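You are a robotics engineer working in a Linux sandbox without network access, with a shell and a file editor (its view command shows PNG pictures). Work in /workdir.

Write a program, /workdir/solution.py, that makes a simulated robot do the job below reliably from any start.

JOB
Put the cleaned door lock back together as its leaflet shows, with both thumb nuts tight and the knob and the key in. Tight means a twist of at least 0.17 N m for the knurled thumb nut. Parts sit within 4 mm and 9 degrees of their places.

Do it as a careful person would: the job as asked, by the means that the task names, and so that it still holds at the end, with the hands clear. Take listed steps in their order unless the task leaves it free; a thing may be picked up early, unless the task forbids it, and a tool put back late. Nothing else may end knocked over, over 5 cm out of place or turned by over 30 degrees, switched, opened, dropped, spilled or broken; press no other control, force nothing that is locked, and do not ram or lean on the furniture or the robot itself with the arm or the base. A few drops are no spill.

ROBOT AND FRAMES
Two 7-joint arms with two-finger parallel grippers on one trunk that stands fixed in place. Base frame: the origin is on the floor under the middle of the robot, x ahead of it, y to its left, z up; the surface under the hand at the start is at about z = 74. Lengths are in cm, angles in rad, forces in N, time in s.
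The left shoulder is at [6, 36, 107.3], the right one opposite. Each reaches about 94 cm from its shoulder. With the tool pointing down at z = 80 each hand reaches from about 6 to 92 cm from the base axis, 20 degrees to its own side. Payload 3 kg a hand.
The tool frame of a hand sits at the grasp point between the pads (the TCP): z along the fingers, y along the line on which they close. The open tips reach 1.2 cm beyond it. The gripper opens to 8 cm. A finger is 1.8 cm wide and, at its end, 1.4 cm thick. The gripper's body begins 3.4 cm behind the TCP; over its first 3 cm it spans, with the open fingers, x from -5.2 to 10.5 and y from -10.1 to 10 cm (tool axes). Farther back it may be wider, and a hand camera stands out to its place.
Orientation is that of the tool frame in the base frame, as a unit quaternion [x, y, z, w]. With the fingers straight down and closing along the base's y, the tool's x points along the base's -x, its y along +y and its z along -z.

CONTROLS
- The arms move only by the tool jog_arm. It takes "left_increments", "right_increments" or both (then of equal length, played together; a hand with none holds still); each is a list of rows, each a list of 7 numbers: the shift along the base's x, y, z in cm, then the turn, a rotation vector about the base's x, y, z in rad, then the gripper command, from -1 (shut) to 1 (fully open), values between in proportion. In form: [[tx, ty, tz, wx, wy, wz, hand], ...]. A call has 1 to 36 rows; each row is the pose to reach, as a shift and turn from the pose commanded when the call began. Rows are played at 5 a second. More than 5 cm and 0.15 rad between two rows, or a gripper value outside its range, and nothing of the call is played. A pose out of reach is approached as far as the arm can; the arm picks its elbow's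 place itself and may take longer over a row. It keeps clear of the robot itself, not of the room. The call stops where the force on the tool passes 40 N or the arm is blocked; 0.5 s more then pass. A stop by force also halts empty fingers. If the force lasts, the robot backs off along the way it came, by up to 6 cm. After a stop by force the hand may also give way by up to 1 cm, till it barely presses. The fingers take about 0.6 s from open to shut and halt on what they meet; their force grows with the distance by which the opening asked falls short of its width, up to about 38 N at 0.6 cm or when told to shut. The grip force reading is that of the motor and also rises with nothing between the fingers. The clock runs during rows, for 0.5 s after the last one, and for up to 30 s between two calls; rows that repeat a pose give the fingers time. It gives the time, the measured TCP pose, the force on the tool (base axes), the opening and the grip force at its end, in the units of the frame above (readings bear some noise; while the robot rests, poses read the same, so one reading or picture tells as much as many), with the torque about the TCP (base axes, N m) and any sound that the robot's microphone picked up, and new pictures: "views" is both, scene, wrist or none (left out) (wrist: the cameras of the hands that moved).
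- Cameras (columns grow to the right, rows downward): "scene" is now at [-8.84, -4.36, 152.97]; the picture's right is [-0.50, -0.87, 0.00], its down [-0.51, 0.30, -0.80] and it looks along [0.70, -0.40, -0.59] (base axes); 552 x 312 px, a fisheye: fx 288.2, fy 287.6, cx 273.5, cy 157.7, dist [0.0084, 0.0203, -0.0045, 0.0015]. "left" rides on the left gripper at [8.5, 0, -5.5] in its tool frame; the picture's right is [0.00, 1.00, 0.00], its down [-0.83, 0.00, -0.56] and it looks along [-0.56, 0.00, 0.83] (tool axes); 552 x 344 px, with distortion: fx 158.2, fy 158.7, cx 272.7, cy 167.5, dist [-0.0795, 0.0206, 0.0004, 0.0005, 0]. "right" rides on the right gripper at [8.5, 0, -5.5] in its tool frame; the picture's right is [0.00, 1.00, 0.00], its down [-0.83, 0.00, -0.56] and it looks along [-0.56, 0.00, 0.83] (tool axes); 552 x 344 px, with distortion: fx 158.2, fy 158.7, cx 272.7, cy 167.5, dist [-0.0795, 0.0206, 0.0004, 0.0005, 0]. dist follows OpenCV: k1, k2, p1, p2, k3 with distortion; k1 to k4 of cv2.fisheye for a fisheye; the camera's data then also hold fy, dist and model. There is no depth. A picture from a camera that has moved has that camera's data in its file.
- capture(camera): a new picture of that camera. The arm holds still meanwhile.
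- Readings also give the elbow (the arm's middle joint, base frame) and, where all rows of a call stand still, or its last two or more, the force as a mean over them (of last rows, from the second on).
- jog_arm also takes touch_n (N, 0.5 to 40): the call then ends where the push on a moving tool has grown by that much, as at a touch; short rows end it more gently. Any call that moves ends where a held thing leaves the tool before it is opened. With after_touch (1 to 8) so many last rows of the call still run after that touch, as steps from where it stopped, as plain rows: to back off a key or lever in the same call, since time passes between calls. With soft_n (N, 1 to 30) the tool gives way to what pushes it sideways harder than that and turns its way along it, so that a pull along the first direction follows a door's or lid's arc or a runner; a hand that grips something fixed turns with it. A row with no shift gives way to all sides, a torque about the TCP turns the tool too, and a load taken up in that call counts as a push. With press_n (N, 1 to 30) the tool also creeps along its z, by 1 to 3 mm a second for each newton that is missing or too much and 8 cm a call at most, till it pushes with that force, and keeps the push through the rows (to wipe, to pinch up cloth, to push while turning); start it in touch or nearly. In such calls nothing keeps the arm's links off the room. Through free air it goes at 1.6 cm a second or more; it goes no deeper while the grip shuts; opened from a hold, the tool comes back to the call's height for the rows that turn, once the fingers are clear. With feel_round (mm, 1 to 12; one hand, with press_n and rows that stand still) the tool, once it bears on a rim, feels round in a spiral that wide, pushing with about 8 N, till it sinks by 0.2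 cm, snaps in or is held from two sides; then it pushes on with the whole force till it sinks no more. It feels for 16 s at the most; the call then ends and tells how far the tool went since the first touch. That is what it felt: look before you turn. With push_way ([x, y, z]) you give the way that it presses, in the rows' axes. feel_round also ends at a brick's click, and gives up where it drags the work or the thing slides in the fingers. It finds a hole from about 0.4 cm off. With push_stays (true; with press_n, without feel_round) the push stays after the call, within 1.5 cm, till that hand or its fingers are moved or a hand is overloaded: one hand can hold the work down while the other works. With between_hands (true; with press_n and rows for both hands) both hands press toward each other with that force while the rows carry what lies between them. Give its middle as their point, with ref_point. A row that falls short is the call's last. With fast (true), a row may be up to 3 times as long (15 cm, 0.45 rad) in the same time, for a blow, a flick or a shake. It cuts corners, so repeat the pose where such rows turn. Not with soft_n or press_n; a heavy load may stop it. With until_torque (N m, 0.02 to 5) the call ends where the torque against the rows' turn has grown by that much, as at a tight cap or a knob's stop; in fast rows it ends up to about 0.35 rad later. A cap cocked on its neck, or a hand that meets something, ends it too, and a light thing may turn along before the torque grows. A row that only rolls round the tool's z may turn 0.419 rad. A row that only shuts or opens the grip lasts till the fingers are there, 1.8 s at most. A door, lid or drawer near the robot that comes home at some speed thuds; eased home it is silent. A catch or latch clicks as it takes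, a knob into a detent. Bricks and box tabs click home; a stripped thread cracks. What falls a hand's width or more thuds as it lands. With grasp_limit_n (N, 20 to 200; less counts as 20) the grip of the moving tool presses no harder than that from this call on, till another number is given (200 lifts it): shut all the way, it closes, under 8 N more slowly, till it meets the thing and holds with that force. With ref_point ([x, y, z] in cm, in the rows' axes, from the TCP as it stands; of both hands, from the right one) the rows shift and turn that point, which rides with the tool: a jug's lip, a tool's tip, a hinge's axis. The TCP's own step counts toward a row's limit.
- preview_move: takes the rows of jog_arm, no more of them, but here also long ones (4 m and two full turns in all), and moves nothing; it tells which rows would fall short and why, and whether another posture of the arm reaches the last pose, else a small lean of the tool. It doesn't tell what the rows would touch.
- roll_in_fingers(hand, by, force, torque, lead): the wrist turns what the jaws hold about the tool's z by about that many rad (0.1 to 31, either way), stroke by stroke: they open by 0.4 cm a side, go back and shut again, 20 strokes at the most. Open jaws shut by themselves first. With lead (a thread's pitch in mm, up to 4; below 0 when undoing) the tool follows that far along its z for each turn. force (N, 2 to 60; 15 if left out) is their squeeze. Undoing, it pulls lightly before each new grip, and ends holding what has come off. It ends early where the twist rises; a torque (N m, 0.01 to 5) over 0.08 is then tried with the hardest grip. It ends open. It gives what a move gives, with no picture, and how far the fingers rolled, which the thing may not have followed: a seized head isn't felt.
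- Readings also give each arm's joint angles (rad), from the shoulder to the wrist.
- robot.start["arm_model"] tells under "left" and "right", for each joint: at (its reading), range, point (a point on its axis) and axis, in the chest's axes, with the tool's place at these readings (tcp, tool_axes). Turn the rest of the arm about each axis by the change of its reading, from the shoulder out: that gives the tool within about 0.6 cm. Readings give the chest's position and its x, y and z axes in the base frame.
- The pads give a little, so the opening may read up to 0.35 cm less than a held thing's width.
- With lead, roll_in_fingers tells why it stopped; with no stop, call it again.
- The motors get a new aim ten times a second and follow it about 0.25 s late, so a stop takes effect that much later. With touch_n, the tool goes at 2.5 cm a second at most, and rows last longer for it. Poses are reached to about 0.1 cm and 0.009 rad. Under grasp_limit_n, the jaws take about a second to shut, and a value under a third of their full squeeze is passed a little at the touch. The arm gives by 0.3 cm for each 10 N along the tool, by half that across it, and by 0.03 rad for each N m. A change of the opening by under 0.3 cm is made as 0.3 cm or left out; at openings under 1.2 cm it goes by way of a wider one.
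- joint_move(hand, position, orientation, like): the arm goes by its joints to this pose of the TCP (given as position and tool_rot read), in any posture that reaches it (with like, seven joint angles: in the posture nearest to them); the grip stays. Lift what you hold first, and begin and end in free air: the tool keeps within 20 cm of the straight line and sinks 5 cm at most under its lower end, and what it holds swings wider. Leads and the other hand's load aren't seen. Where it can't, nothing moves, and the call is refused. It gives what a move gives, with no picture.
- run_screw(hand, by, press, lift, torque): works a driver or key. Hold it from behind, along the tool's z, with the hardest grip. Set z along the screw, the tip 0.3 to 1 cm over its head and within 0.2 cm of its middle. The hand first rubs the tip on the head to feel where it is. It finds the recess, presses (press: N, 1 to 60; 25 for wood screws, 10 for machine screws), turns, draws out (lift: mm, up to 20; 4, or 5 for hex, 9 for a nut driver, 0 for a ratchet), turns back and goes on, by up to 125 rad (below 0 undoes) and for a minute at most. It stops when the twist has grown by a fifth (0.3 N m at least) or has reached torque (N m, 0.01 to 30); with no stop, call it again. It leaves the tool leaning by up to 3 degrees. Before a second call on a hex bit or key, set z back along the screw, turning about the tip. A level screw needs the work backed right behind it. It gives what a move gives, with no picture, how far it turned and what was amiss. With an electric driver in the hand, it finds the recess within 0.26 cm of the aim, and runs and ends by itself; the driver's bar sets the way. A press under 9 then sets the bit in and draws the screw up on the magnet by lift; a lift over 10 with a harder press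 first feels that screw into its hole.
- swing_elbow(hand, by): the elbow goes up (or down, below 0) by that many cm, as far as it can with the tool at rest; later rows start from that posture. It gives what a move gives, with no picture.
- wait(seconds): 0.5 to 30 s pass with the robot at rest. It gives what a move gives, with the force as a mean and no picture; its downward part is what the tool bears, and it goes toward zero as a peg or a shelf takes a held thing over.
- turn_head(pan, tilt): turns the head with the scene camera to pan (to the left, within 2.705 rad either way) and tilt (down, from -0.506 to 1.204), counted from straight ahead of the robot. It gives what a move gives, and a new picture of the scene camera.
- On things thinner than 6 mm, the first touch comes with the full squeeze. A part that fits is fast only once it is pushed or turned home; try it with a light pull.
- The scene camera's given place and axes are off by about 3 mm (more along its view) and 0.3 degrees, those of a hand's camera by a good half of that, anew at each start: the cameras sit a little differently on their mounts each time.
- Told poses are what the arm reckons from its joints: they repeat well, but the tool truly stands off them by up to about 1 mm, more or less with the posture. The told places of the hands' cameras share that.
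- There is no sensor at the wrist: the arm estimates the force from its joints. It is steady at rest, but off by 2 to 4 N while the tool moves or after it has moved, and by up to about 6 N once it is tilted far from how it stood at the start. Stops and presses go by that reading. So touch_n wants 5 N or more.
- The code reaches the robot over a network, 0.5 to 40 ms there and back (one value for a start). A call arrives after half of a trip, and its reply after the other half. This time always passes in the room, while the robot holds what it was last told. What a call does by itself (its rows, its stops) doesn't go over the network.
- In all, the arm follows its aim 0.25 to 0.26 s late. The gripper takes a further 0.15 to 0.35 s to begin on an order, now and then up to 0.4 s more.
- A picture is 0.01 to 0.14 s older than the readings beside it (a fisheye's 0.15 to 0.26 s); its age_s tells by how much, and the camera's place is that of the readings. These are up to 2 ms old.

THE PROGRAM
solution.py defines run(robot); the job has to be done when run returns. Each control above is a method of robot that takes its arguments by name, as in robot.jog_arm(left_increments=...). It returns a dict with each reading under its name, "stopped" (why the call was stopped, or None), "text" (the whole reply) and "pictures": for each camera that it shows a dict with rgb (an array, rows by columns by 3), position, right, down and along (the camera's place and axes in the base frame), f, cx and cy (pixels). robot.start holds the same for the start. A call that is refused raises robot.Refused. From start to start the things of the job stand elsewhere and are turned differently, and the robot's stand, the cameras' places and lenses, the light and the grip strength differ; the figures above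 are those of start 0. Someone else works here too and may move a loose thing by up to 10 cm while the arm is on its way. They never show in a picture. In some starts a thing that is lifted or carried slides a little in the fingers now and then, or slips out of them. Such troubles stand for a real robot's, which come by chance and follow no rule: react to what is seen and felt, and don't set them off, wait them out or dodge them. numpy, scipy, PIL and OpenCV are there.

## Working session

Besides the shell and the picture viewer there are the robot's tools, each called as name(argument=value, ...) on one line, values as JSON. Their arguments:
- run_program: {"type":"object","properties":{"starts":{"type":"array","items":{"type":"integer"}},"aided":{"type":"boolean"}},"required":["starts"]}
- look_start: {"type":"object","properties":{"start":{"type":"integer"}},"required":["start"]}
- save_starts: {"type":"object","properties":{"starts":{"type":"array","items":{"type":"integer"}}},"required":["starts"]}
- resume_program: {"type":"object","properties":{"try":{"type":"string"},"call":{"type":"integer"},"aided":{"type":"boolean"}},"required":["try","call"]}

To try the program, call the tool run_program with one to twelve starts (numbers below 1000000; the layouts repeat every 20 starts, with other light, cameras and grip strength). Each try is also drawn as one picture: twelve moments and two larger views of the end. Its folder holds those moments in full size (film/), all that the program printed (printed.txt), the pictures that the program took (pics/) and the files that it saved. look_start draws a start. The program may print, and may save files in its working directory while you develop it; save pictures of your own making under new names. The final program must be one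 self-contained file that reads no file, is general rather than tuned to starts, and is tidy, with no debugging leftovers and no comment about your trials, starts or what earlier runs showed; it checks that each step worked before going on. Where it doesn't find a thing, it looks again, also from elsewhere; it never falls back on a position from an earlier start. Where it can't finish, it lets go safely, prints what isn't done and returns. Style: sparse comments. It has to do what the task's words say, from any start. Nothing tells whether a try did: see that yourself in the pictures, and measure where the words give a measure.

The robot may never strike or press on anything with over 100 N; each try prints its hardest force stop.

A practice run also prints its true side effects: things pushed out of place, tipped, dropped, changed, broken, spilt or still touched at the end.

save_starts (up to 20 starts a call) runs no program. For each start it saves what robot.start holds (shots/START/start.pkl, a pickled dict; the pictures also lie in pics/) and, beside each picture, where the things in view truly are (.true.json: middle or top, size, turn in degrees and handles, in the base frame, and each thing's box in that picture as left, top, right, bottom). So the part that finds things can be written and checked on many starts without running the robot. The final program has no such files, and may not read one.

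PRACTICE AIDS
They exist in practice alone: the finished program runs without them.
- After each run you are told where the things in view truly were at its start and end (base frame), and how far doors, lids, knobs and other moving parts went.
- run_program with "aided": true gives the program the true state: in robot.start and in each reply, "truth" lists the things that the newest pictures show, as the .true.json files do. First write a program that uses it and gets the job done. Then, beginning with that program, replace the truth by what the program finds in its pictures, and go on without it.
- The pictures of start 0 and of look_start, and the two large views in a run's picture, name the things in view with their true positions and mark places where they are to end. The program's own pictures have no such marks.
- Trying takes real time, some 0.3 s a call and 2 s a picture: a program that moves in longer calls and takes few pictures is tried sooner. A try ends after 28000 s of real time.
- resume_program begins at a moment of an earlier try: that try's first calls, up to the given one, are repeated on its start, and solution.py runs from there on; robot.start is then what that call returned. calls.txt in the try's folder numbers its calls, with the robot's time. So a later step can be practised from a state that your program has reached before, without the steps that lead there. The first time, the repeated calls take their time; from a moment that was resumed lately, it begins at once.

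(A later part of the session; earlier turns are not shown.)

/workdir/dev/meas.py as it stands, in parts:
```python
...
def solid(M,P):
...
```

View /workdir/tmp/a.png

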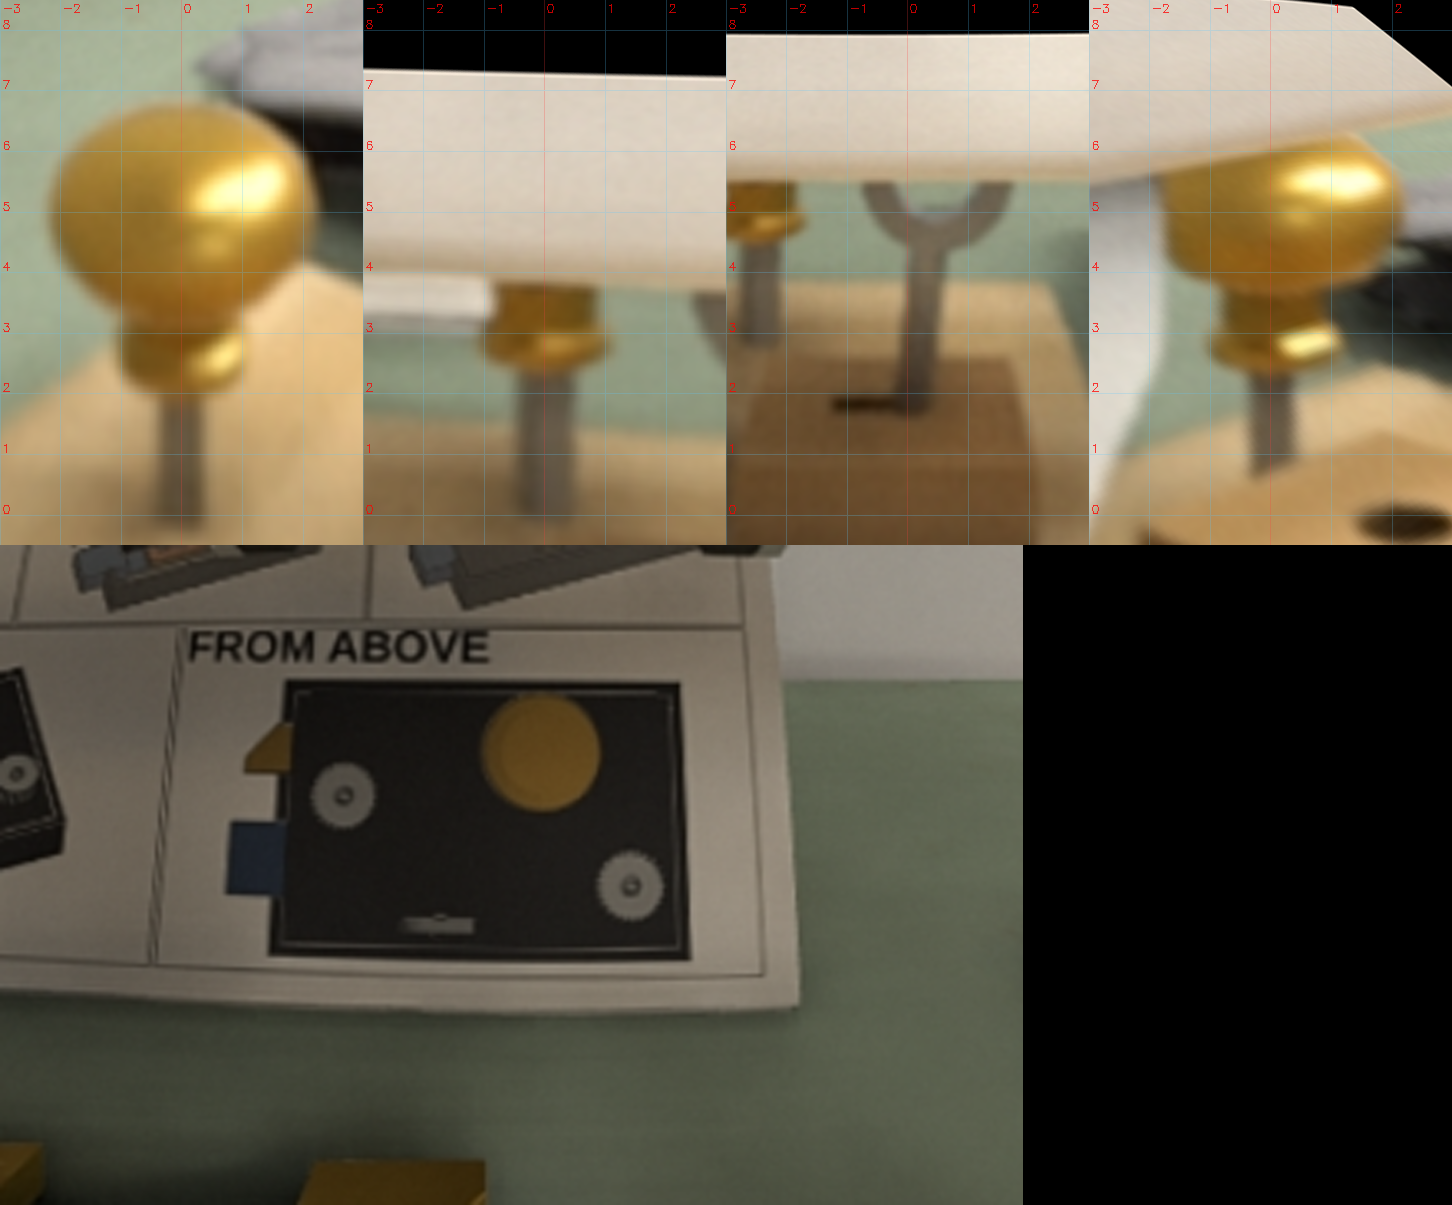

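```bash
cd /workdir; mkdir -p src
cat > src/a_geometry.py <<'E'
"""Reassemble the door lock in the order of its leaflet. Lengths are in cm, poses are 4x4 matrices."""
import itertools
from functools import cached_property

import cv2
import numpy as np
from scipy import ndimage
from scipy.spatial.transform import Rotation

X, Y, Z = np.eye(3)
rad = np.radians


class Trouble(Exception):
    """A step can't be carried out as planned."""


def unit(v):
    return v / (np.linalg.norm(v, axis=-1, keepdims=True) + 1e-12)


def turn(vector):
    return cv2.Rodrigues(np.asarray(vector, float))[0]


def rotvec(matrix):
    return Rotation.from_matrix(matrix[:3, :3]).as_rotvec()


def frame(origin=(0, 0, 0), axes=np.eye(3)):
    pose = np.eye(4)
    pose[:3, :3], pose[:3, 3] = axes, origin
    return pose


def inv(pose):
    return frame(-pose[:3, 3] @ pose[:3, :3], pose[:3, :3].T)


def apply(pose, points):
    return np.asarray(points, float) @ pose[:3, :3].T + pose[:3, 3]


def shifted(pose, by):
    return frame(pose[:3, 3] + by, pose[:3, :3])


def twisted(pose, twist, about):
    axes = turn(twist[3:])
    return frame(about + twist[:3] + axes @ (pose[:3, 3] - about), axes @ pose[:3, :3])


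def angle(a, b):
    return np.arccos(np.clip(unit(a) @ unit(b), -1, 1))


def aligning(a, b):
    """The shortest turn that takes direction a to b."""
    axis = np.cross(a, b)
    if np.linalg.norm(axis) < 1e-9:
        axis = np.cross(a, [0.6, 0.8, 0.1])
    return turn(unit(axis) * angle(a, b))


def tool_axes(yaw, pitch=0.0):
    """Fingers down; at yaw 0 they close along the base's y, with the camera toward the robot."""
    return turn(Z * yaw) @ turn(Y * pitch) @ np.diag([-1.0, 1, -1])


def box(x0, x1, y0, y1):
    return np.array([[x0, y0], [x1, y0], [x1, y1], [x0, y1]], float)


def disc(x, y, radius):
    return np.array([x, y, radius], float)


def mirrored(*half):
    return np.array([*half, *[(x, -y) for x, y in half[::-1]]], float)


def within(ring, x, y):
    if ring.ndim == 1:
        return np.hypot(x - ring[0], y - ring[1]) < ring[2]
    inside = False
    for (ax, ay), (bx, by) in zip(ring, np.roll(ring, -1, 0)):
        if ay != by:
            inside = inside ^ (((ay > y) != (by > y)) & (x < (bx - ax) * (y - ay) / (by - ay) + ax))
    return inside


def line(a, b, spacing):
    count = max(2, int(np.linalg.norm(b - a) / spacing))
    return a + (np.arange(count)[:, None] + 0.5) / count * (b - a), np.tile(unit(b - a), (count, 1))


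def circle(centre, u, v, spacing):
    count = max(8, int(2 * np.pi * np.linalg.norm(u) / spacing))
    a = np.arange(count)[:, None] * 2 * np.pi / count
    return centre + np.cos(a) * u + np.sin(a) * v, unit(np.cos(a) * v - np.sin(a) * u)


class Prism:
    """An outline with holes, extruded along one of the axes."""

    def __init__(self, low, high, *rings, axis=2):
        self.low, self.high, self.rings = low, high, rings
        self.order = [i for i in range(3) if i != axis] + [axis]
        self.back = np.argsort(self.order)

    def bounds(self):
        ring = self.rings[0]
        flat = ring if ring.ndim == 2 else ring[:2] + [[-ring[2]], [ring[2]]]
        return np.array([[*flat.min(0), self.low], [*flat.max(0), self.high]])[:, self.back]

    def holds(self, *xyz):
        x, y, z = (xyz[i] for i in self.order)
        inside = within(self.rings[0], x, y)
        for hole in self.rings[1:]:
            inside = inside & ~within(hole, x, y)
        return inside & (z > self.low) & (z < self.high)

    def upright(self, x, y, spacing):
        return line(np.array([x, y, self.low]), np.array([x, y, self.high]), spacing)

    def creases(self, spacing):
        found = []
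        for ring, z in itertools.product(self.rings, (self.low, self.high)):
            if ring.ndim == 1:
                found.append(circle(np.array([*ring[:2], z]), X * ring[2], Y * ring[2], spacing))
                continue
            corners = np.c_[ring, np.full(len(ring), z)]
            for before, a, b in zip(np.roll(corners, 1, 0), corners, np.roll(corners, -1, 0)):
                found.append(line(a, b, spacing))
                if z == self.low and angle(a - before, b - a) > 0.6:
                    found.append(self.upright(*a[:2], spacing))
        return [(p[:, self.back], t[:, self.back]) for p, t in found]

    def contours(self, eye, spacing):
        ring = self.rings[0]
        if ring.ndim == 2:
            return []
        dx, dy = eye[self.order][:2] - ring[:2]
        if np.hypot(dx, dy) <= ring[2]:
            return []
        sides = np.arctan2(dy, dx) + np.arccos(ring[2] / np.hypot(dx, dy)) * np.array([1, -1])
        found = [self.upright(ring[0] + ring[2] * np.cos(a), ring[1] + ring[2] * np.sin(a), spacing) for a in sides]
        return [(p[:, self.back], t[:, self.back]) for p, t in found]


class Ball:
    def __init__(self, centre, radii):
        self.centre, self.radii = np.array(centre, float), np.array(radii, float)

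    def bounds(self):
        return np.array([self.centre - self.radii, self.centre + self.radii])

    def holds(self, *xyz):
        return sum(((v - c) / r) ** 2 for v, c, r in zip(xyz, self.centre, self.radii)) < 1

    def creases(self, spacing):
        return []

    def contours(self, eye, spacing):
        eye = (eye - self.centre) / self.radii
        u = unit(np.cross(eye, [0.6, 0.8, 0.1])) * np.sqrt(1 - 1 / (eye @ eye))
        points, tangents = circle(eye / (eye @ eye), u, np.cross(unit(eye), u), spacing / self.radii.max())
        return [(self.centre + points * self.radii, unit(tangents * self.radii))]


class Shape:
    """A union of solids, which tells its visible edges and what it hides."""

    def __init__(self, *solids, spacing=0.08, cell=0.04):
        self.solids, self.spacing, self.cell = solids, spacing, cell
        corners = np.vstack([solid.bounds() for solid in solids])
        self.low, self.high = corners.min(0), corners.max(0)
        self.centre, self.radius = (self.low + self.high) / 2, np.linalg.norm(self.high - self.low) / 2
        self.origin = self.low - 2.5 * cell

    def holds(self, x, y, z):
        return np.any(np.broadcast_arrays(*[solid.holds(x, y, z) for solid in self.solids]), axis=0)

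    @cached_property
    def filled(self):
        return self.holds(*np.ix_(*[np.arange(a, b + 3 * self.cell, self.cell) for a, b in zip(self.origin, self.high)]))

    @cached_property
    def core(self):
        return ndimage.binary_erosion(self.filled)

    @cached_property
    def skin(self):
        points = self.origin + self.cell * np.argwhere(self.filled & ~self.core)
        points = points[np.random.default_rng(0).permutation(len(points))]
        return points[np.sort(np.unique(np.floor(points / (2.5 * self.spacing)), axis=0, return_index=True)[1])]

    @cached_property
    def creases(self):
        found = [piece for solid in self.solids for piece in solid.creases(self.spacing)]
        points, tangents = (np.vstack(column) for column in zip(*found))
        u = unit(np.cross(tangents, np.where(np.abs(tangents[:, 2:]) > 0.9, X, Z)))
        around = [self.holds(*(points + 0.02 * (np.cos(a) * u + np.sin(a) * np.cross(tangents, u))).T)
                  for a in (np.arange(12) + 0.5) * np.pi / 6]
        keep = ~np.isin(np.sum(around, 0), (0, 6, 12))
        return points[keep], tangents[keep]

    def hides(self, points, eye):
        rays = unit(eye - points) + 1e-9
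        a, b = (self.low - points) / rays, (self.high - points) / rays
        enter, leave = np.maximum(np.minimum(a, b).max(1), self.cell), np.maximum(a, b).min(1)
        leave = np.minimum(leave, np.linalg.norm(eye - points, axis=1))
        hidden, met = np.zeros(len(points), bool), np.flatnonzero(leave > enter)
        if len(met):
            count = int(np.clip((leave - enter)[met].max() / (2 * self.cell), 8, 70))
            along = enter[met, None] + (leave - enter)[met, None] * (np.arange(count) + 0.5) / count
            cells = np.rint((points[met, None] + along[..., None] * rays[met, None] - self.origin) / self.cell)
            hidden[met] = self.core[tuple(cells.astype(int).transpose(2, 0, 1))].any(1)
        return hidden

    def edges(self, eye):
        found = [self.creases] + [piece for solid in self.solids for piece in solid.contours(eye, self.spacing)]
        points, tangents = (np.vstack(column) for column in zip(*found))
        seen = ~self.hides(points, eye)
        return points[seen], tangents[seen]


def hand_boxes(opening):
    """The hand as boxes (low corner, high corner) in the tool frame; the first six are the fingers."""
    half = opening / 2
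    finger = [((-0.9, half, -0.6), (0.9, half + 1.4, 1.2)), ((-1.0, half, -1.3), (1.0, half + 1.9, -0.6)),
              ((-1.05, half, -3.4), (1.05, half + 2.65, -1.3))]
    other = [((a[0], -b[1], a[2]), (b[0], -a[1], b[2])) for a, b in finger]
    return np.array(finger + other + [
        ((-2.2, -10.2, -4.5), (2.2, 10.2, -3.4)), ((-3.0, -10.4, -10.0), (3.0, 10.4, -4.5)),
        ((-5.3, -1.9, -8.5), (-2.7, 1.9, -4.4)), ((2.7, -1.0, -10.0), (7.5, 1.0, -6.5)),
        ((-5.5, -5.5, -28.0), (5.5, 5.5, -10.0)), ((7.4, -1.9, -9.0), (11.0, 1.9, -4.6))])
E
cat > src/b_shapes.py <<'E'


# The lock's frame lies under the middle of the case, with the bolts' heads toward -x and the latch at +y.
FLOOR, LEDGE, RIM, STUD_TOP = 0.3, 2.0, 2.3, 3.0
STUDS = ((-5.0, 0.7), (5.4, -2.4))
PIN, HUB, KEYHOLE = (0.7, -1.6), (2.2, 2.4), (-1.4, -3.8)
BOARD, BOARD_THICKNESS = box(-26.5, 26.5, -19.5, 13.5), 0.9
KNOB_HOLDER, KEY_HOLDER = (14.8, 3.2), (22.6, 3.2)

CASE = Shape(
    Prism(0, FLOOR, box(-7.5, 7.5, -5, 5)),
    Prism(FLOOR, RIM, np.array([(-7.5, -3.0), (-7.5, -5), (7.5, -5), (7.5, 5), (-7.5, 5), (-7.5, 3.4), (-7.15, 3.4),
                                (-7.15, 4.65), (7.15, 4.65), (7.15, -4.65), (-7.15, -4.65), (-7.15, -3.0)])),
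    Prism(FLOOR, RIM, box(-7.5, -7.15, -0.2, 1.4)),
    *[Prism(FLOOR, LEDGE, box(6.58, 7.15, 4.05, 4.65) * signs) for signs in itertools.product((1, -1), (1, -1))],
    *[Prism(FLOOR, LEDGE, disc(*stud, 0.47)) for stud in STUDS],
    *[Prism(LEDGE, STUD_TOP - 0.1, disc(*stud, 0.29)) for stud in STUDS],
    Prism(FLOOR, 1.75, disc(*PIN, 0.27)),
    Prism(FLOOR, 0.43, disc(*HUB, 1.1), disc(*HUB, 0.9)),
    Prism(FLOOR, 0.4, disc(*KEYHOLE, 0.6), disc(*KEYHOLE, 0.42)),
    *[Prism(FLOOR, 0.7, box(-4.6, -4.1, 2.4 + 0.48 * s, 2.4 + 0.82 * s)) for s in (1, -1)],
    *[Prism(FLOOR, 0.55, box(4.9, 6.6, 2.4 + 0.63 * s, 2.4 + 0.92 * s)) for s in (1, -1)],
    spacing=0.12, cell=0.05)
DEAD_BOLT = Shape(
    Prism(0, 1.55, box(-5.5, -2.2, -1.28, 1.28)),
    Prism(0, 0.3, box(-2.2, 5.47, -1.1, 1.1), box(2.88, 4.72, -0.36, 0.36)),
    Prism(0.3, 1.23, disc(0.67, 0, 0.25)), spacing=0.1)
LEVER = Shape(Prism(
    0, 0.35, mirrored((-2.9, 1.0), (-2.82, 1.19), (-2.62, 1.28), (0.45, 1.28), (2.28, 0.83), (2.62, 0.62), (2.86, 0.2)),
    disc(1.98, 0, 0.33), mirrored((-2.1, 0.57), (-1.32, 0.57), (-1.32, 0.28), (-0.82, 0.28), (-0.82, 0.57), (-0.05, 0.57))))
LATCH = Shape(
    Prism(0, 1.55, np.array([(-6.4, -0.88), (-6.4, -0.35), (-5.33, 0.88), (-3.67, 0.88), (-3.67, -0.88)])),
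    Prism(0, 1.07, box(-3.67, 1.77, -0.4, 0.4)),
    Prism(0, 0.82, box(1.77, 6.38, -2.02, 2.02), box(2.2, 5.83, -1.59, 1.59)), spacing=0.1)
FOLLOWER = Shape(
    Prism(0, 1.58, disc(0, 0, 0.82), box(-0.4, 0.4, -0.4, 0.4)),
    *[Prism(0.38, 1.0, box(-0.25, 0.25, 0.7 * s, 1.35 * s)) for s in (1, -1)], spacing=0.06)
SPRING = Shape(Prism(-1.5, 1.5, disc(0, 0.6, 0.58), axis=0), spacing=0.06)
COVER = Shape(
    Prism(0, 0.28, box(-7.04, 7.04, -4.53, 4.53), *[disc(*stud, 0.33) for stud in STUDS], disc(*HUB, 0.57),
          disc(*KEYHOLE, 0.38), box(-2.68, -1.7, KEYHOLE[1] - 0.22, KEYHOLE[1] + 0.22)),
    Prism(0.28, 1.4, disc(*HUB, 1.39), disc(*HUB, 0.57)), spacing=0.12, cell=0.05)
NUT = Shape(Prism(0, 1.28, disc(0, 0, 1.17), disc(0, 0, 0.28)), spacing=0.06)
KEY = Shape(
    Prism(0, 4.6, disc(0, 0, 0.28)),
    Prism(-0.22, 0.22, disc(0, 5.6, 1.2), disc(0, 5.6, 0.72), axis=1),
    Prism(-0.12, 0.12, box(-1.2, -0.2, 0.3, 1.2), axis=1), spacing=0.06)
KNOB = Shape(
    Prism(0, 2.55, box(-0.35, 0.35, -0.35, 0.35)), Prism(2.55, 2.95, disc(0, 0, 1.03)),
    Prism(2.95, 3.8, disc(0, 0, 0.8)), Ball((0, 0, 4.95), (2.2, 2.2, 1.45)), spacing=0.06)
HOLDERS = Shape(
    Prism(0, 3.0, box(-2.2, 2.2, -2.2, 2.2) + KNOB_HOLDER, disc(*KNOB_HOLDER, 0.6)),
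    Prism(0, 2.0, box(-2.2, 2.2, -1.5, 1.5) + KEY_HOLDER), spacing=0.12, cell=0.08)
E
cat > src/d_arm.py <<'E'


class Arm:
    """One arm with its hand camera. It keeps track of the commanded pose, from which rows are counted."""

    def __init__(self, robot, side):
        self.robot, self.side = robot, side
        self.outward = 1 if side == "left" else -1
        model = robot.start["arm_model"][side]
        chest = frame(robot.start["chest position"], np.array(robot.start["chest axes"]).T)
        self.zero, self.limits = np.array(model["at"]), np.array(model["range"])
        self.pivots, self.axes = apply(chest, model["point"]), unit(np.array(model["axis"]) @ chest[:3, :3].T)
        self.zero_pose = chest @ frame(model["tcp"], Rotation.from_matrix(np.array(model["tool_axes"]).T).as_matrix())
        self.mount = np.eye(4)
        self.read(robot.start)
        self.aim, self.opening = self.pose, 8.0

    def read(self, reply):
        def own(name):
            return np.array(reply[f"{self.side}_{name}"])

        self.pose = frame(own("position"), Rotation.from_quat(own("tool_rot")).as_matrix())
        self.joints, self.width = own("joint angles"), float(own("width"))
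        self.force, self.torque = own("contact_force"), own("ft_torque")
        return reply

    def chain(self, joints):
        """The tool's pose, and each joint's pivot and axis."""
        moved, pivots, axes = np.eye(4), [], []
        for pivot, axis, by in zip(self.pivots, self.axes, joints - self.zero):
            pivots.append(apply(moved, pivot))
            axes.append(moved[:3, :3] @ axis)
            spin = turn(axis * by)
            moved = moved @ frame(pivot - spin @ pivot, spin)
        return moved @ self.zero_pose, np.array(pivots), np.array(axes)

    def solve(self, pose, joints):
        """Joint angles for a pose, with the third joint left as it is."""
        joints, free = np.array(joints, float), [0, 1, 3, 4, 5, 6]
        for _ in range(25):
            at, pivots, axes = self.chain(joints)
            error = np.r_[(pose[:3, 3] - at[:3, 3]) / 30, cv2.Rodrigues(pose[:3, :3] @ at[:3, :3].T)[0].ravel()]
            if np.abs(error).max() < 1e-3:
                joints[6] = (joints[6] - self.limits[6].mean() + np.pi) % (2 * np.pi) - np.pi + self.limits[6].mean()
                return joints
            jacobian = np.c_[np.cross(axes, at[:3, 3] - pivots) / 30, axes][free]
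            step = np.linalg.solve(jacobian @ jacobian.T + 1e-4 * np.eye(6), jacobian @ error)
            joints[free] += step * min(1, 0.6 / np.abs(step).max())
        return None

    def posture(self, pose):
        """A posture clear of the joints' ends, with the elbow up and not out toward the room."""
        to = pose[:3, 3] - self.pivots[0]
        heading = np.arctan2(to[1], to[0]) * self.axes[0, 2]
        guess = np.array([heading, 0.4, 0, 2.2, 0, 0.6, 0])
        guess[6] = rotvec(inv(self.chain(guess)[0]) @ pose)[2]
        for swing in (0, 0.3, -0.3, 0.6, -0.6, 0.9, -0.9):
            guess[2] = swing
            joints = self.solve(pose, guess)
            if joints is None:
                if swing == 0:
                    return None
                continue
            margin = np.minimum(joints - self.limits[:, 0], self.limits[:, 1] - joints)
            elbow_out = (self.chain(joints)[1][3, 1] - self.pivots[0, 1]) * self.outward
            if np.all(margin > [0.1, 0.1, 0.1, 0.015, 0.1, 0.1, 0.12]) and elbow_out < 3.5:
                return joints
        return None

    def swing_to(self, pose, joints):
        try:
            reply = self.robot.joint_move(hand=self.side, position=pose[:3, 3].tolist(), like=joints.tolist(),
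                                          orientation=Rotation.from_matrix(pose[:3, :3]).as_quat().tolist())
        except self.robot.Refused as refusal:
            raise Trouble(f"the {self.side} arm can't get there: {refusal}") from None
        self.read(reply)
        self.aim = pose
        if reply["stopped"]:
            self.aim = self.pose
            raise Trouble(f"the {self.side} arm was stopped: {reply['stopped']}")

    def move(self, pose=None, opening=None, step=3.0, rest=0, **options):
        """Goes straight to the pose; tells why it stopped on the way, if it did."""
        pose = self.aim if pose is None else pose
        if opening is not None:
            self.opening = float(np.clip(opening, 0, 8))
        twist = np.r_[pose[:3, 3] - self.aim[:3, 3], rotvec(pose @ inv(self.aim))]
        count = int(np.ceil(max(np.linalg.norm(twist[:3]) / step, np.linalg.norm(twist[3:]) / 0.12, 0.5)))
        count = min(count, 36 - rest)
        rows = [[*(twist * min(1, (i + 1) / count)).tolist(), self.opening / 4 - 1] for i in range(count + rest)]
        reply = self.read(self.robot.jog_arm(**{f"{self.side}_increments": rows}, **options))
        short = "out of reach" in reply["text"]
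        self.aim = self.pose if reply["stopped"] or short else pose
        return reply["stopped"] or ("out of reach" if short else None)

    def look(self):
        return self.robot.capture(camera=self.side)["pictures"][self.side]
E
cat > dev/lib.py <<'E'
import glob,os
_d=os.path.dirname(os.path.abspath(__file__))
for _f in sorted(glob.glob(_d+'/../src/*.py')): exec(compile(open(_f).read(),_f,'exec'))
import pickle
def load(f): return pickle.load(open(f,'rb'))
def save(f,im): cv2.imwrite(f,np.ascontiguousarray(im[...,::-1]) if im.ndim==3 else im)
def up(im,k): return cv2.resize(im,None,fx=k,fy=k,interpolation=cv2.INTER_CUBIC)
def sheet(ims,per):
    h=max(i.shape[0] for i in ims); w=max(i.shape[1] for i in ims)
    ims=[np.pad(i,((0,h-i.shape[0]),(0,w-i.shape[1]),(0,0))) for i in ims]; ims+=[ims[0]*0]*(-len(ims)%per)
    return np.vstack([np.hstack(ims[i:i+per]) for i in range(0,len(ims),per)])
np.set_printoptions(precision=3,suppress=True,linewidth=160)
E
cat > dev/t_ik.py <<'E'
from lib import *
import time
class R: start=load('shots/0/start.pkl')
for side in('right','left'):
    A=Arm(R,side); print(A.chain(A.joints)[0][:3,3],A.pose[:3,3])
    for z in (76,80,88):
      print(side,'z',z,'number of 12 yaws reachable')
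      t=time.time()
      for x in (64,55,45,32,28,24,20,16):
        print(x,[sum(A.posture(frame((x,y,z),tool_axes(a))) is not None for a in np.arange(12)*np.pi/6) for y in (24,12,0,-12,-20,-28,-35)])
      print(time.time()-t)
E
python3 dev/t_ik.py
```

```text
[ 43.615 -34.223  98.889] [ 43.62 -34.27  98.86]
right z 76 number of 12 yaws reachable
64 [0, 12, 12, 12, 12, 12, 12]
55 [12, 12, 12, 12, 12, 12, 12]
45 [12, 12, 12, 12, 12, 12, 12]
32 [12, 12, 12, 12, 10, 12, 12]
28 [12, 12, 12, 11, 12, 12, 0]
24 [12, 12, 12, 12, 12, 0, 0]
20 [12, 12, 12, 12, 0, 0, 0]
16 [12, 12, 12, 12, 0, 0, 0]
2.1480002403259277
right z 80 number of 12 yaws reachable
64 [0, 12, 12, 12, 12, 12, 11]
55 [12, 12, 12, 12, 12, 12, 11]
45 [12, 12, 12, 12, 12, 12, 12]
32 [12, 12, 12, 12, 12, 0, 0]
28 [12, 12, 12, 12, 0, 0, 0]
24 [12, 12, 12, 12, 0, 0, 0]
20 [12, 12, 12, 0, 0, 0, 0]
16 [12, 12, 12, 0, 0, 0, 0]
2.4692325592041016
right z 88 number of 12 yaws reachable
64 [0, 12, 12, 12, 12, 12, 12]
55 [12, 12, 12, 12, 11, 11, 12]
45 [12, 12, 12, 11, 10, 11, 11]
32 [12, 12, 11, 11, 11, 0, 0]
28 [12, 12, 10, 11, 0, 0, 0]
24 [12, 12, 11, 10, 0, 0, 0]
20 [12, 11, 11, 0, 0, 0, 0]
16 [12, 11, 11, 0, 0, 0, 0]
2.0368611812591553
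[ 40.734   4.601 104.603] [ 40.79   4.6  104.62]
left z 76 number of 12 yaws reachable
64 [12, 12, 12, 12, 0, 0, 0]
55 [12, 12, 12, 12, 12, 0, 0]
45 [12, 12, 12, 12, 12, 12, 0]
32 [12, 12, 12, 12, 12, 12, 12]
28 [12, 12, 12, 12, 12, 12, 12]
24 [2, 12, 12, 12, 12, 12, 12]
20 [0, 12, 12, 12, 12, 12, 12]
16 [0, 12, 12, 12, 12, 12, 12]
1.6751062870025635
left z 80 number of 12 yaws reachable
64 [12, 12, 12, 12, 0, 0, 0]
55 [12, 12, 12, 12, 12, 0, 0]
45 [12, 12, 12, 12, 12, 12, 0]
32 [12, 12, 12, 12, 12, 12, 12]
28 [0, 12, 12, 12, 12, 12, 12]
24 [0, 12, 12, 12, 12, 12, 12]
20 [0, 0, 12, 12, 12, 12, 12]
16 [0, 0, 12, 12, 12, 12, 12]
1.895251989364624
left z 88 number of 12 yaws reachable
64 [12, 12, 12, 12, 11, 0, 0]
55 [11, 12, 12, 12, 12, 11, 0]
45 [11, 11, 12, 12, 12, 12, 0]
32 [0, 11, 11, 12, 12, 12, 12]
28 [0, 11, 10, 12, 12, 12, 12]
24 [0, 10, 11, 12, 12, 12, 11]
20 [0, 0, 11, 11, 12, 12, 12]
16 [0, 0, 11, 11, 12, 12, 12]
1.897637128829956
```

```bash
cd /workdir && ls -la . src dev runs && cat src/a_geometry.py
```

```text
.:
total 44
drwxr-xr-x  9 agent agent 4096 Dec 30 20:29 .
drwxr-xr-x 22 root  root  4096 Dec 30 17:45 ..
drwxr-xr-x  2 agent agent 4096 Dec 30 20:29 dev
drwxr-xr-x  2 agent agent 4096 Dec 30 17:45 pics
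drwxr-xr-x  7 agent agent 4096 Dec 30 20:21 runs
drwxr-xr-x 22 agent agent 4096 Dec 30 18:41 shots
-rw-r--r--  1 agent agent 3398 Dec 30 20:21 solution.py
drwxr-xr-x  2 agent agent 4096 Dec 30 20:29 src
drwxr-xr-x  3 agent agent 4096 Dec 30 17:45 start0
drwxr-xr-x  2 agent agent 4096 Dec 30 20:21 tmp

dev:
total 60
drwxr-xr-x 2 agent agent 4096 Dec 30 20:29 .
drwxr-xr-x 9 agent agent 4096 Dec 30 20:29 ..
-rw-r--r-- 1 agent agent 2520 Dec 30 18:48 base.py
-rw-r--r-- 1 agent agent  714 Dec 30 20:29 lib.py
-rw-r--r-- 1 agent agent 1649 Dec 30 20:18 m_case.py
-rw-r--r-- 1 agent agent  437 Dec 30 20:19 m_case2.py
-rw-r--r-- 1 agent agent 3021 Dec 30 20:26 m_parts.py
-rw-r--r-- 1 agent agent 6247 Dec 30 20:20 meas.py
-rw-r--r-- 1 agent agent  878 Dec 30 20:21 p_hand.py
-rw-r--r-- 1 agent agent  657 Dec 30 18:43 p_leaf.py
-rw-r--r-- 1 agent agent 1724 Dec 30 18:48 p_tour.py
-rw-r--r-- 1 agent agent  475 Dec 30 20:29 t_ik.py
-rw-r--r-- 1 agent agent  727 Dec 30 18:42 tab.py
-rw-r--r-- 1 agent agent 1122 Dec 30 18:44 util.py

runs:
total 28
drwxr-xr-x 7 agent agent 4096 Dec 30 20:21 .
drwxr-xr-x 9 agent agent 4096 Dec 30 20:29 ..
drwxr-xr-x 3 agent agent 4096 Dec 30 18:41 002_start1
drwxr-xr-x 4 agent agent 4096 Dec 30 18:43 003_start1
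drwxr-xr-x 4 agent agent 4096 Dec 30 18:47 004_start6
drwxr-xr-x 4 agent agent 4096 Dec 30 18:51 005_start0
drwxr-xr-x 4 agent agent 4096 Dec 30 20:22 006_start0

src:
total 32
drwxr-xr-x 2 agent agent 4096 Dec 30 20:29 .
drwxr-xr-x 9 agent agent 4096 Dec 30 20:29 ..
-rw-r--r-- 1 agent agent 9120 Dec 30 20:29 a_geometry.py
-rw-r--r-- 1 agent agent 3261 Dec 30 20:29 b_shapes.py
-rw-r--r-- 1 agent agent 5034 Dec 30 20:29 d_arm.py
"""Reassemble the door lock in the order of its leaflet. Lengths are in cm, poses are 4x4 matrices."""
import itertools
from functools import cached_property

import cv2
import numpy as np
from scipy import ndimage
from scipy.spatial.transform import Rotation

X, Y, Z = np.eye(3)
rad = np.radians


class Trouble(Exception):
    """A step can't be carried out as planned."""


def unit(v):
    return v / (np.linalg.norm(v, axis=-1, keepdims=True) + 1e-12)


def turn(vector):
    return cv2.Rodrigues(np.asarray(vector, float))[0]


def rotvec(matrix):
    return Rotation.from_matrix(matrix[:3, :3]).as_rotvec()


def frame(origin=(0, 0, 0), axes=np.eye(3)):
    pose = np.eye(4)
    pose[:3, :3], pose[:3, 3] = axes, origin
    return pose


def inv(pose):
    return frame(-pose[:3, 3] @ pose[:3, :3], pose[:3, :3].T)


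def apply(pose, points):
    return np.asarray(points, float) @ pose[:3, :3].T + pose[:3, 3]


def shifted(pose, by):
    return frame(pose[:3, 3] + by, pose[:3, :3])


def twisted(pose, twist, about):
    axes = turn(twist[3:])
    return frame(about + twist[:3] + axes @ (pose[:3, 3] - about), axes @ pose[:3, :3])


def angle(a, b):
    return np.arccos(np.clip(unit(a) @ unit(b), -1, 1))


def aligning(a, b):
    """The shortest turn that takes direction a to b."""
    axis = np.cross(a, b)
    if np.linalg.norm(axis) < 1e-9:
        axis = np.cross(a, [0.6, 0.8, 0.1])
    return turn(unit(axis) * angle(a, b))


def tool_axes(yaw, pitch=0.0):
    """Fingers down; at yaw 0 they close along the base's y, with the camera toward the robot."""
    return turn(Z * yaw) @ turn(Y * pitch) @ np.diag([-1.0, 1, -1])


def box(x0, x1, y0, y1):
    return np.array([[x0, y0], [x1, y0], [x1, y1], [x0, y1]], float)


def disc(x, y, radius):
    return np.array([x, y, radius], float)


def mirrored(*half):
    return np.array([*half, *[(x, -y) for x, y in half[::-1]]], float)


def within(ring, x, y):
    if ring.ndim == 1:
        return np.hypot(x - ring[0], y - ring[1]) < ring[2]
    inside = False
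    for (ax, ay), (bx, by) in zip(ring, np.roll(ring, -1, 0)):
        if ay != by:
            inside = inside ^ (((ay > y) != (by > y)) & (x < (bx - ax) * (y - ay) / (by - ay) + ax))
    return inside


def line(a, b, spacing):
    count = max(2, int(np.linalg.norm(b - a) / spacing))
    return a + (np.arange(count)[:, None] + 0.5) / count * (b - a), np.tile(unit(b - a), (count, 1))


def circle(centre, u, v, spacing):
    count = max(8, int(2 * np.pi * np.linalg.norm(u) / spacing))
    a = np.arange(count)[:, None] * 2 * np.pi / count
    return centre + np.cos(a) * u + np.sin(a) * v, unit(np.cos(a) * v - np.sin(a) * u)


class Prism:
    """An outline with holes, extruded along one of the axes."""

    def __init__(self, low, high, *rings, axis=2):
        self.low, self.high, self.rings = low, high, rings
        self.order = [i for i in range(3) if i != axis] + [axis]
        self.back = np.argsort(self.order)

    def bounds(self):
        ring = self.rings[0]
        flat = ring if ring.ndim == 2 else ring[:2] + [[-ring[2]], [ring[2]]]
        return np.array([[*flat.min(0), self.low], [*flat.max(0), self.high]])[:, self.back]

    def holds(self, *xyz):
        x, y, z = (xyz[i] for i in self.order)
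        inside = within(self.rings[0], x, y)
        for hole in self.rings[1:]:
            inside = inside & ~within(hole, x, y)
        return inside & (z > self.low) & (z < self.high)

    def upright(self, x, y, spacing):
        return line(np.array([x, y, self.low]), np.array([x, y, self.high]), spacing)

    def creases(self, spacing):
        found = []
        for ring, z in itertools.product(self.rings, (self.low, self.high)):
            if ring.ndim == 1:
                found.append(circle(np.array([*ring[:2], z]), X * ring[2], Y * ring[2], spacing))
                continue
            corners = np.c_[ring, np.full(len(ring), z)]
            for before, a, b in zip(np.roll(corners, 1, 0), corners, np.roll(corners, -1, 0)):
                found.append(line(a, b, spacing))
                if z == self.low and angle(a - before, b - a) > 0.6:
                    found.append(self.upright(*a[:2], spacing))
        return [(p[:, self.back], t[:, self.back]) for p, t in found]

    def contours(self, eye, spacing):
        ring = self.rings[0]
        if ring.ndim == 2:
            return []
        dx, dy = eye[self.order][:2] - ring[:2]
        if np.hypot(dx, dy) <= ring[2]:
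            return []
        sides = np.arctan2(dy, dx) + np.arccos(ring[2] / np.hypot(dx, dy)) * np.array([1, -1])
        found = [self.upright(ring[0] + ring[2] * np.cos(a), ring[1] + ring[2] * np.sin(a), spacing) for a in sides]
        return [(p[:, self.back], t[:, self.back]) for p, t in found]


class Ball:
    def __init__(self, centre, radii):
        self.centre, self.radii = np.array(centre, float), np.array(radii, float)

    def bounds(self):
        return np.array([self.centre - self.radii, self.centre + self.radii])

    def holds(self, *xyz):
        return sum(((v - c) / r) ** 2 for v, c, r in zip(xyz, self.centre, self.radii)) < 1

    def creases(self, spacing):
        return []

    def contours(self, eye, spacing):
        eye = (eye - self.centre) / self.radii
        u = unit(np.cross(eye, [0.6, 0.8, 0.1])) * np.sqrt(1 - 1 / (eye @ eye))
        points, tangents = circle(eye / (eye @ eye), u, np.cross(unit(eye), u), spacing / self.radii.max())
        return [(self.centre + points * self.radii, unit(tangents * self.radii))]


class Shape:
    """A union of solids, which tells its visible edges and what it hides."""

    def __init__(self, *solids, spacing=0.08, cell=0.04):
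        self.solids, self.spacing, self.cell = solids, spacing, cell
        corners = np.vstack([solid.bounds() for solid in solids])
        self.low, self.high = corners.min(0), corners.max(0)
        self.centre, self.radius = (self.low + self.high) / 2, np.linalg.norm(self.high - self.low) / 2
        self.origin = self.low - 2.5 * cell

    def holds(self, x, y, z):
        return np.any(np.broadcast_arrays(*[solid.holds(x, y, z) for solid in self.solids]), axis=0)

    @cached_property
    def filled(self):
        return self.holds(*np.ix_(*[np.arange(a, b + 3 * self.cell, self.cell) for a, b in zip(self.origin, self.high)]))

    @cached_property
    def core(self):
        return ndimage.binary_erosion(self.filled)

    @cached_property
    def skin(self):
        points = self.origin + self.cell * np.argwhere(self.filled & ~self.core)
        points = points[np.random.default_rng(0).permutation(len(points))]
        return points[np.sort(np.unique(np.floor(points / (2.5 * self.spacing)), axis=0, return_index=True)[1])]

    @cached_property
    def creases(self):
        found = [piece for solid in self.solids for piece in solid.creases(self.spacing)]
        points, tangents = (np.vstack(column) for column in zip(*found))
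        u = unit(np.cross(tangents, np.where(np.abs(tangents[:, 2:]) > 0.9, X, Z)))
        around = [self.holds(*(points + 0.02 * (np.cos(a) * u + np.sin(a) * np.cross(tangents, u))).T)
                  for a in (np.arange(12) + 0.5) * np.pi / 6]
        keep = ~np.isin(np.sum(around, 0), (0, 6, 12))
        return points[keep], tangents[keep]

    def hides(self, points, eye):
        rays = unit(eye - points) + 1e-9
        a, b = (self.low - points) / rays, (self.high - points) / rays
        enter, leave = np.maximum(np.minimum(a, b).max(1), self.cell), np.maximum(a, b).min(1)
        leave = np.minimum(leave, np.linalg.norm(eye - points, axis=1))
        hidden, met = np.zeros(len(points), bool), np.flatnonzero(leave > enter)
        if len(met):
            count = int(np.clip((leave - enter)[met].max() / (2 * self.cell), 8, 70))
            along = enter[met, None] + (leave - enter)[met, None] * (np.arange(count) + 0.5) / count
            cells = np.rint((points[met, None] + along[..., None] * rays[met, None] - self.origin) / self.cell)
            hidden[met] = self.core[tuple(cells.astype(int).transpose(2, 0, 1))].any(1)
        return hidden

    def edges(self, eye):
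        found = [self.creases] + [piece for solid in self.solids for piece in solid.contours(eye, self.spacing)]
        points, tangents = (np.vstack(column) for column in zip(*found))
        seen = ~self.hides(points, eye)
        return points[seen], tangents[seen]


def hand_boxes(opening):
    """The hand as boxes (low corner, high corner) in the tool frame; the first six are the fingers."""
    half = opening / 2
    finger = [((-0.9, half, -0.6), (0.9, half + 1.4, 1.2)), ((-1.0, half, -1.3), (1.0, half + 1.9, -0.6)),
              ((-1.05, half, -3.4), (1.05, half + 2.65, -1.3))]
    other = [((a[0], -b[1], a[2]), (b[0], -a[1], b[2])) for a, b in finger]
    return np.array(finger + other + [
        ((-2.2, -10.2, -4.5), (2.2, 10.2, -3.4)), ((-3.0, -10.4, -10.0), (3.0, 10.4, -4.5)),
        ((-5.3, -1.9, -8.5), (-2.7, 1.9, -4.4)), ((2.7, -1.0, -10.0), (7.5, 1.0, -6.5)),
        ((-5.5, -5.5, -28.0), (5.5, 5.5, -10.0)), ((7.4, -1.9, -9.0), (11.0, 1.9, -4.6))])
```

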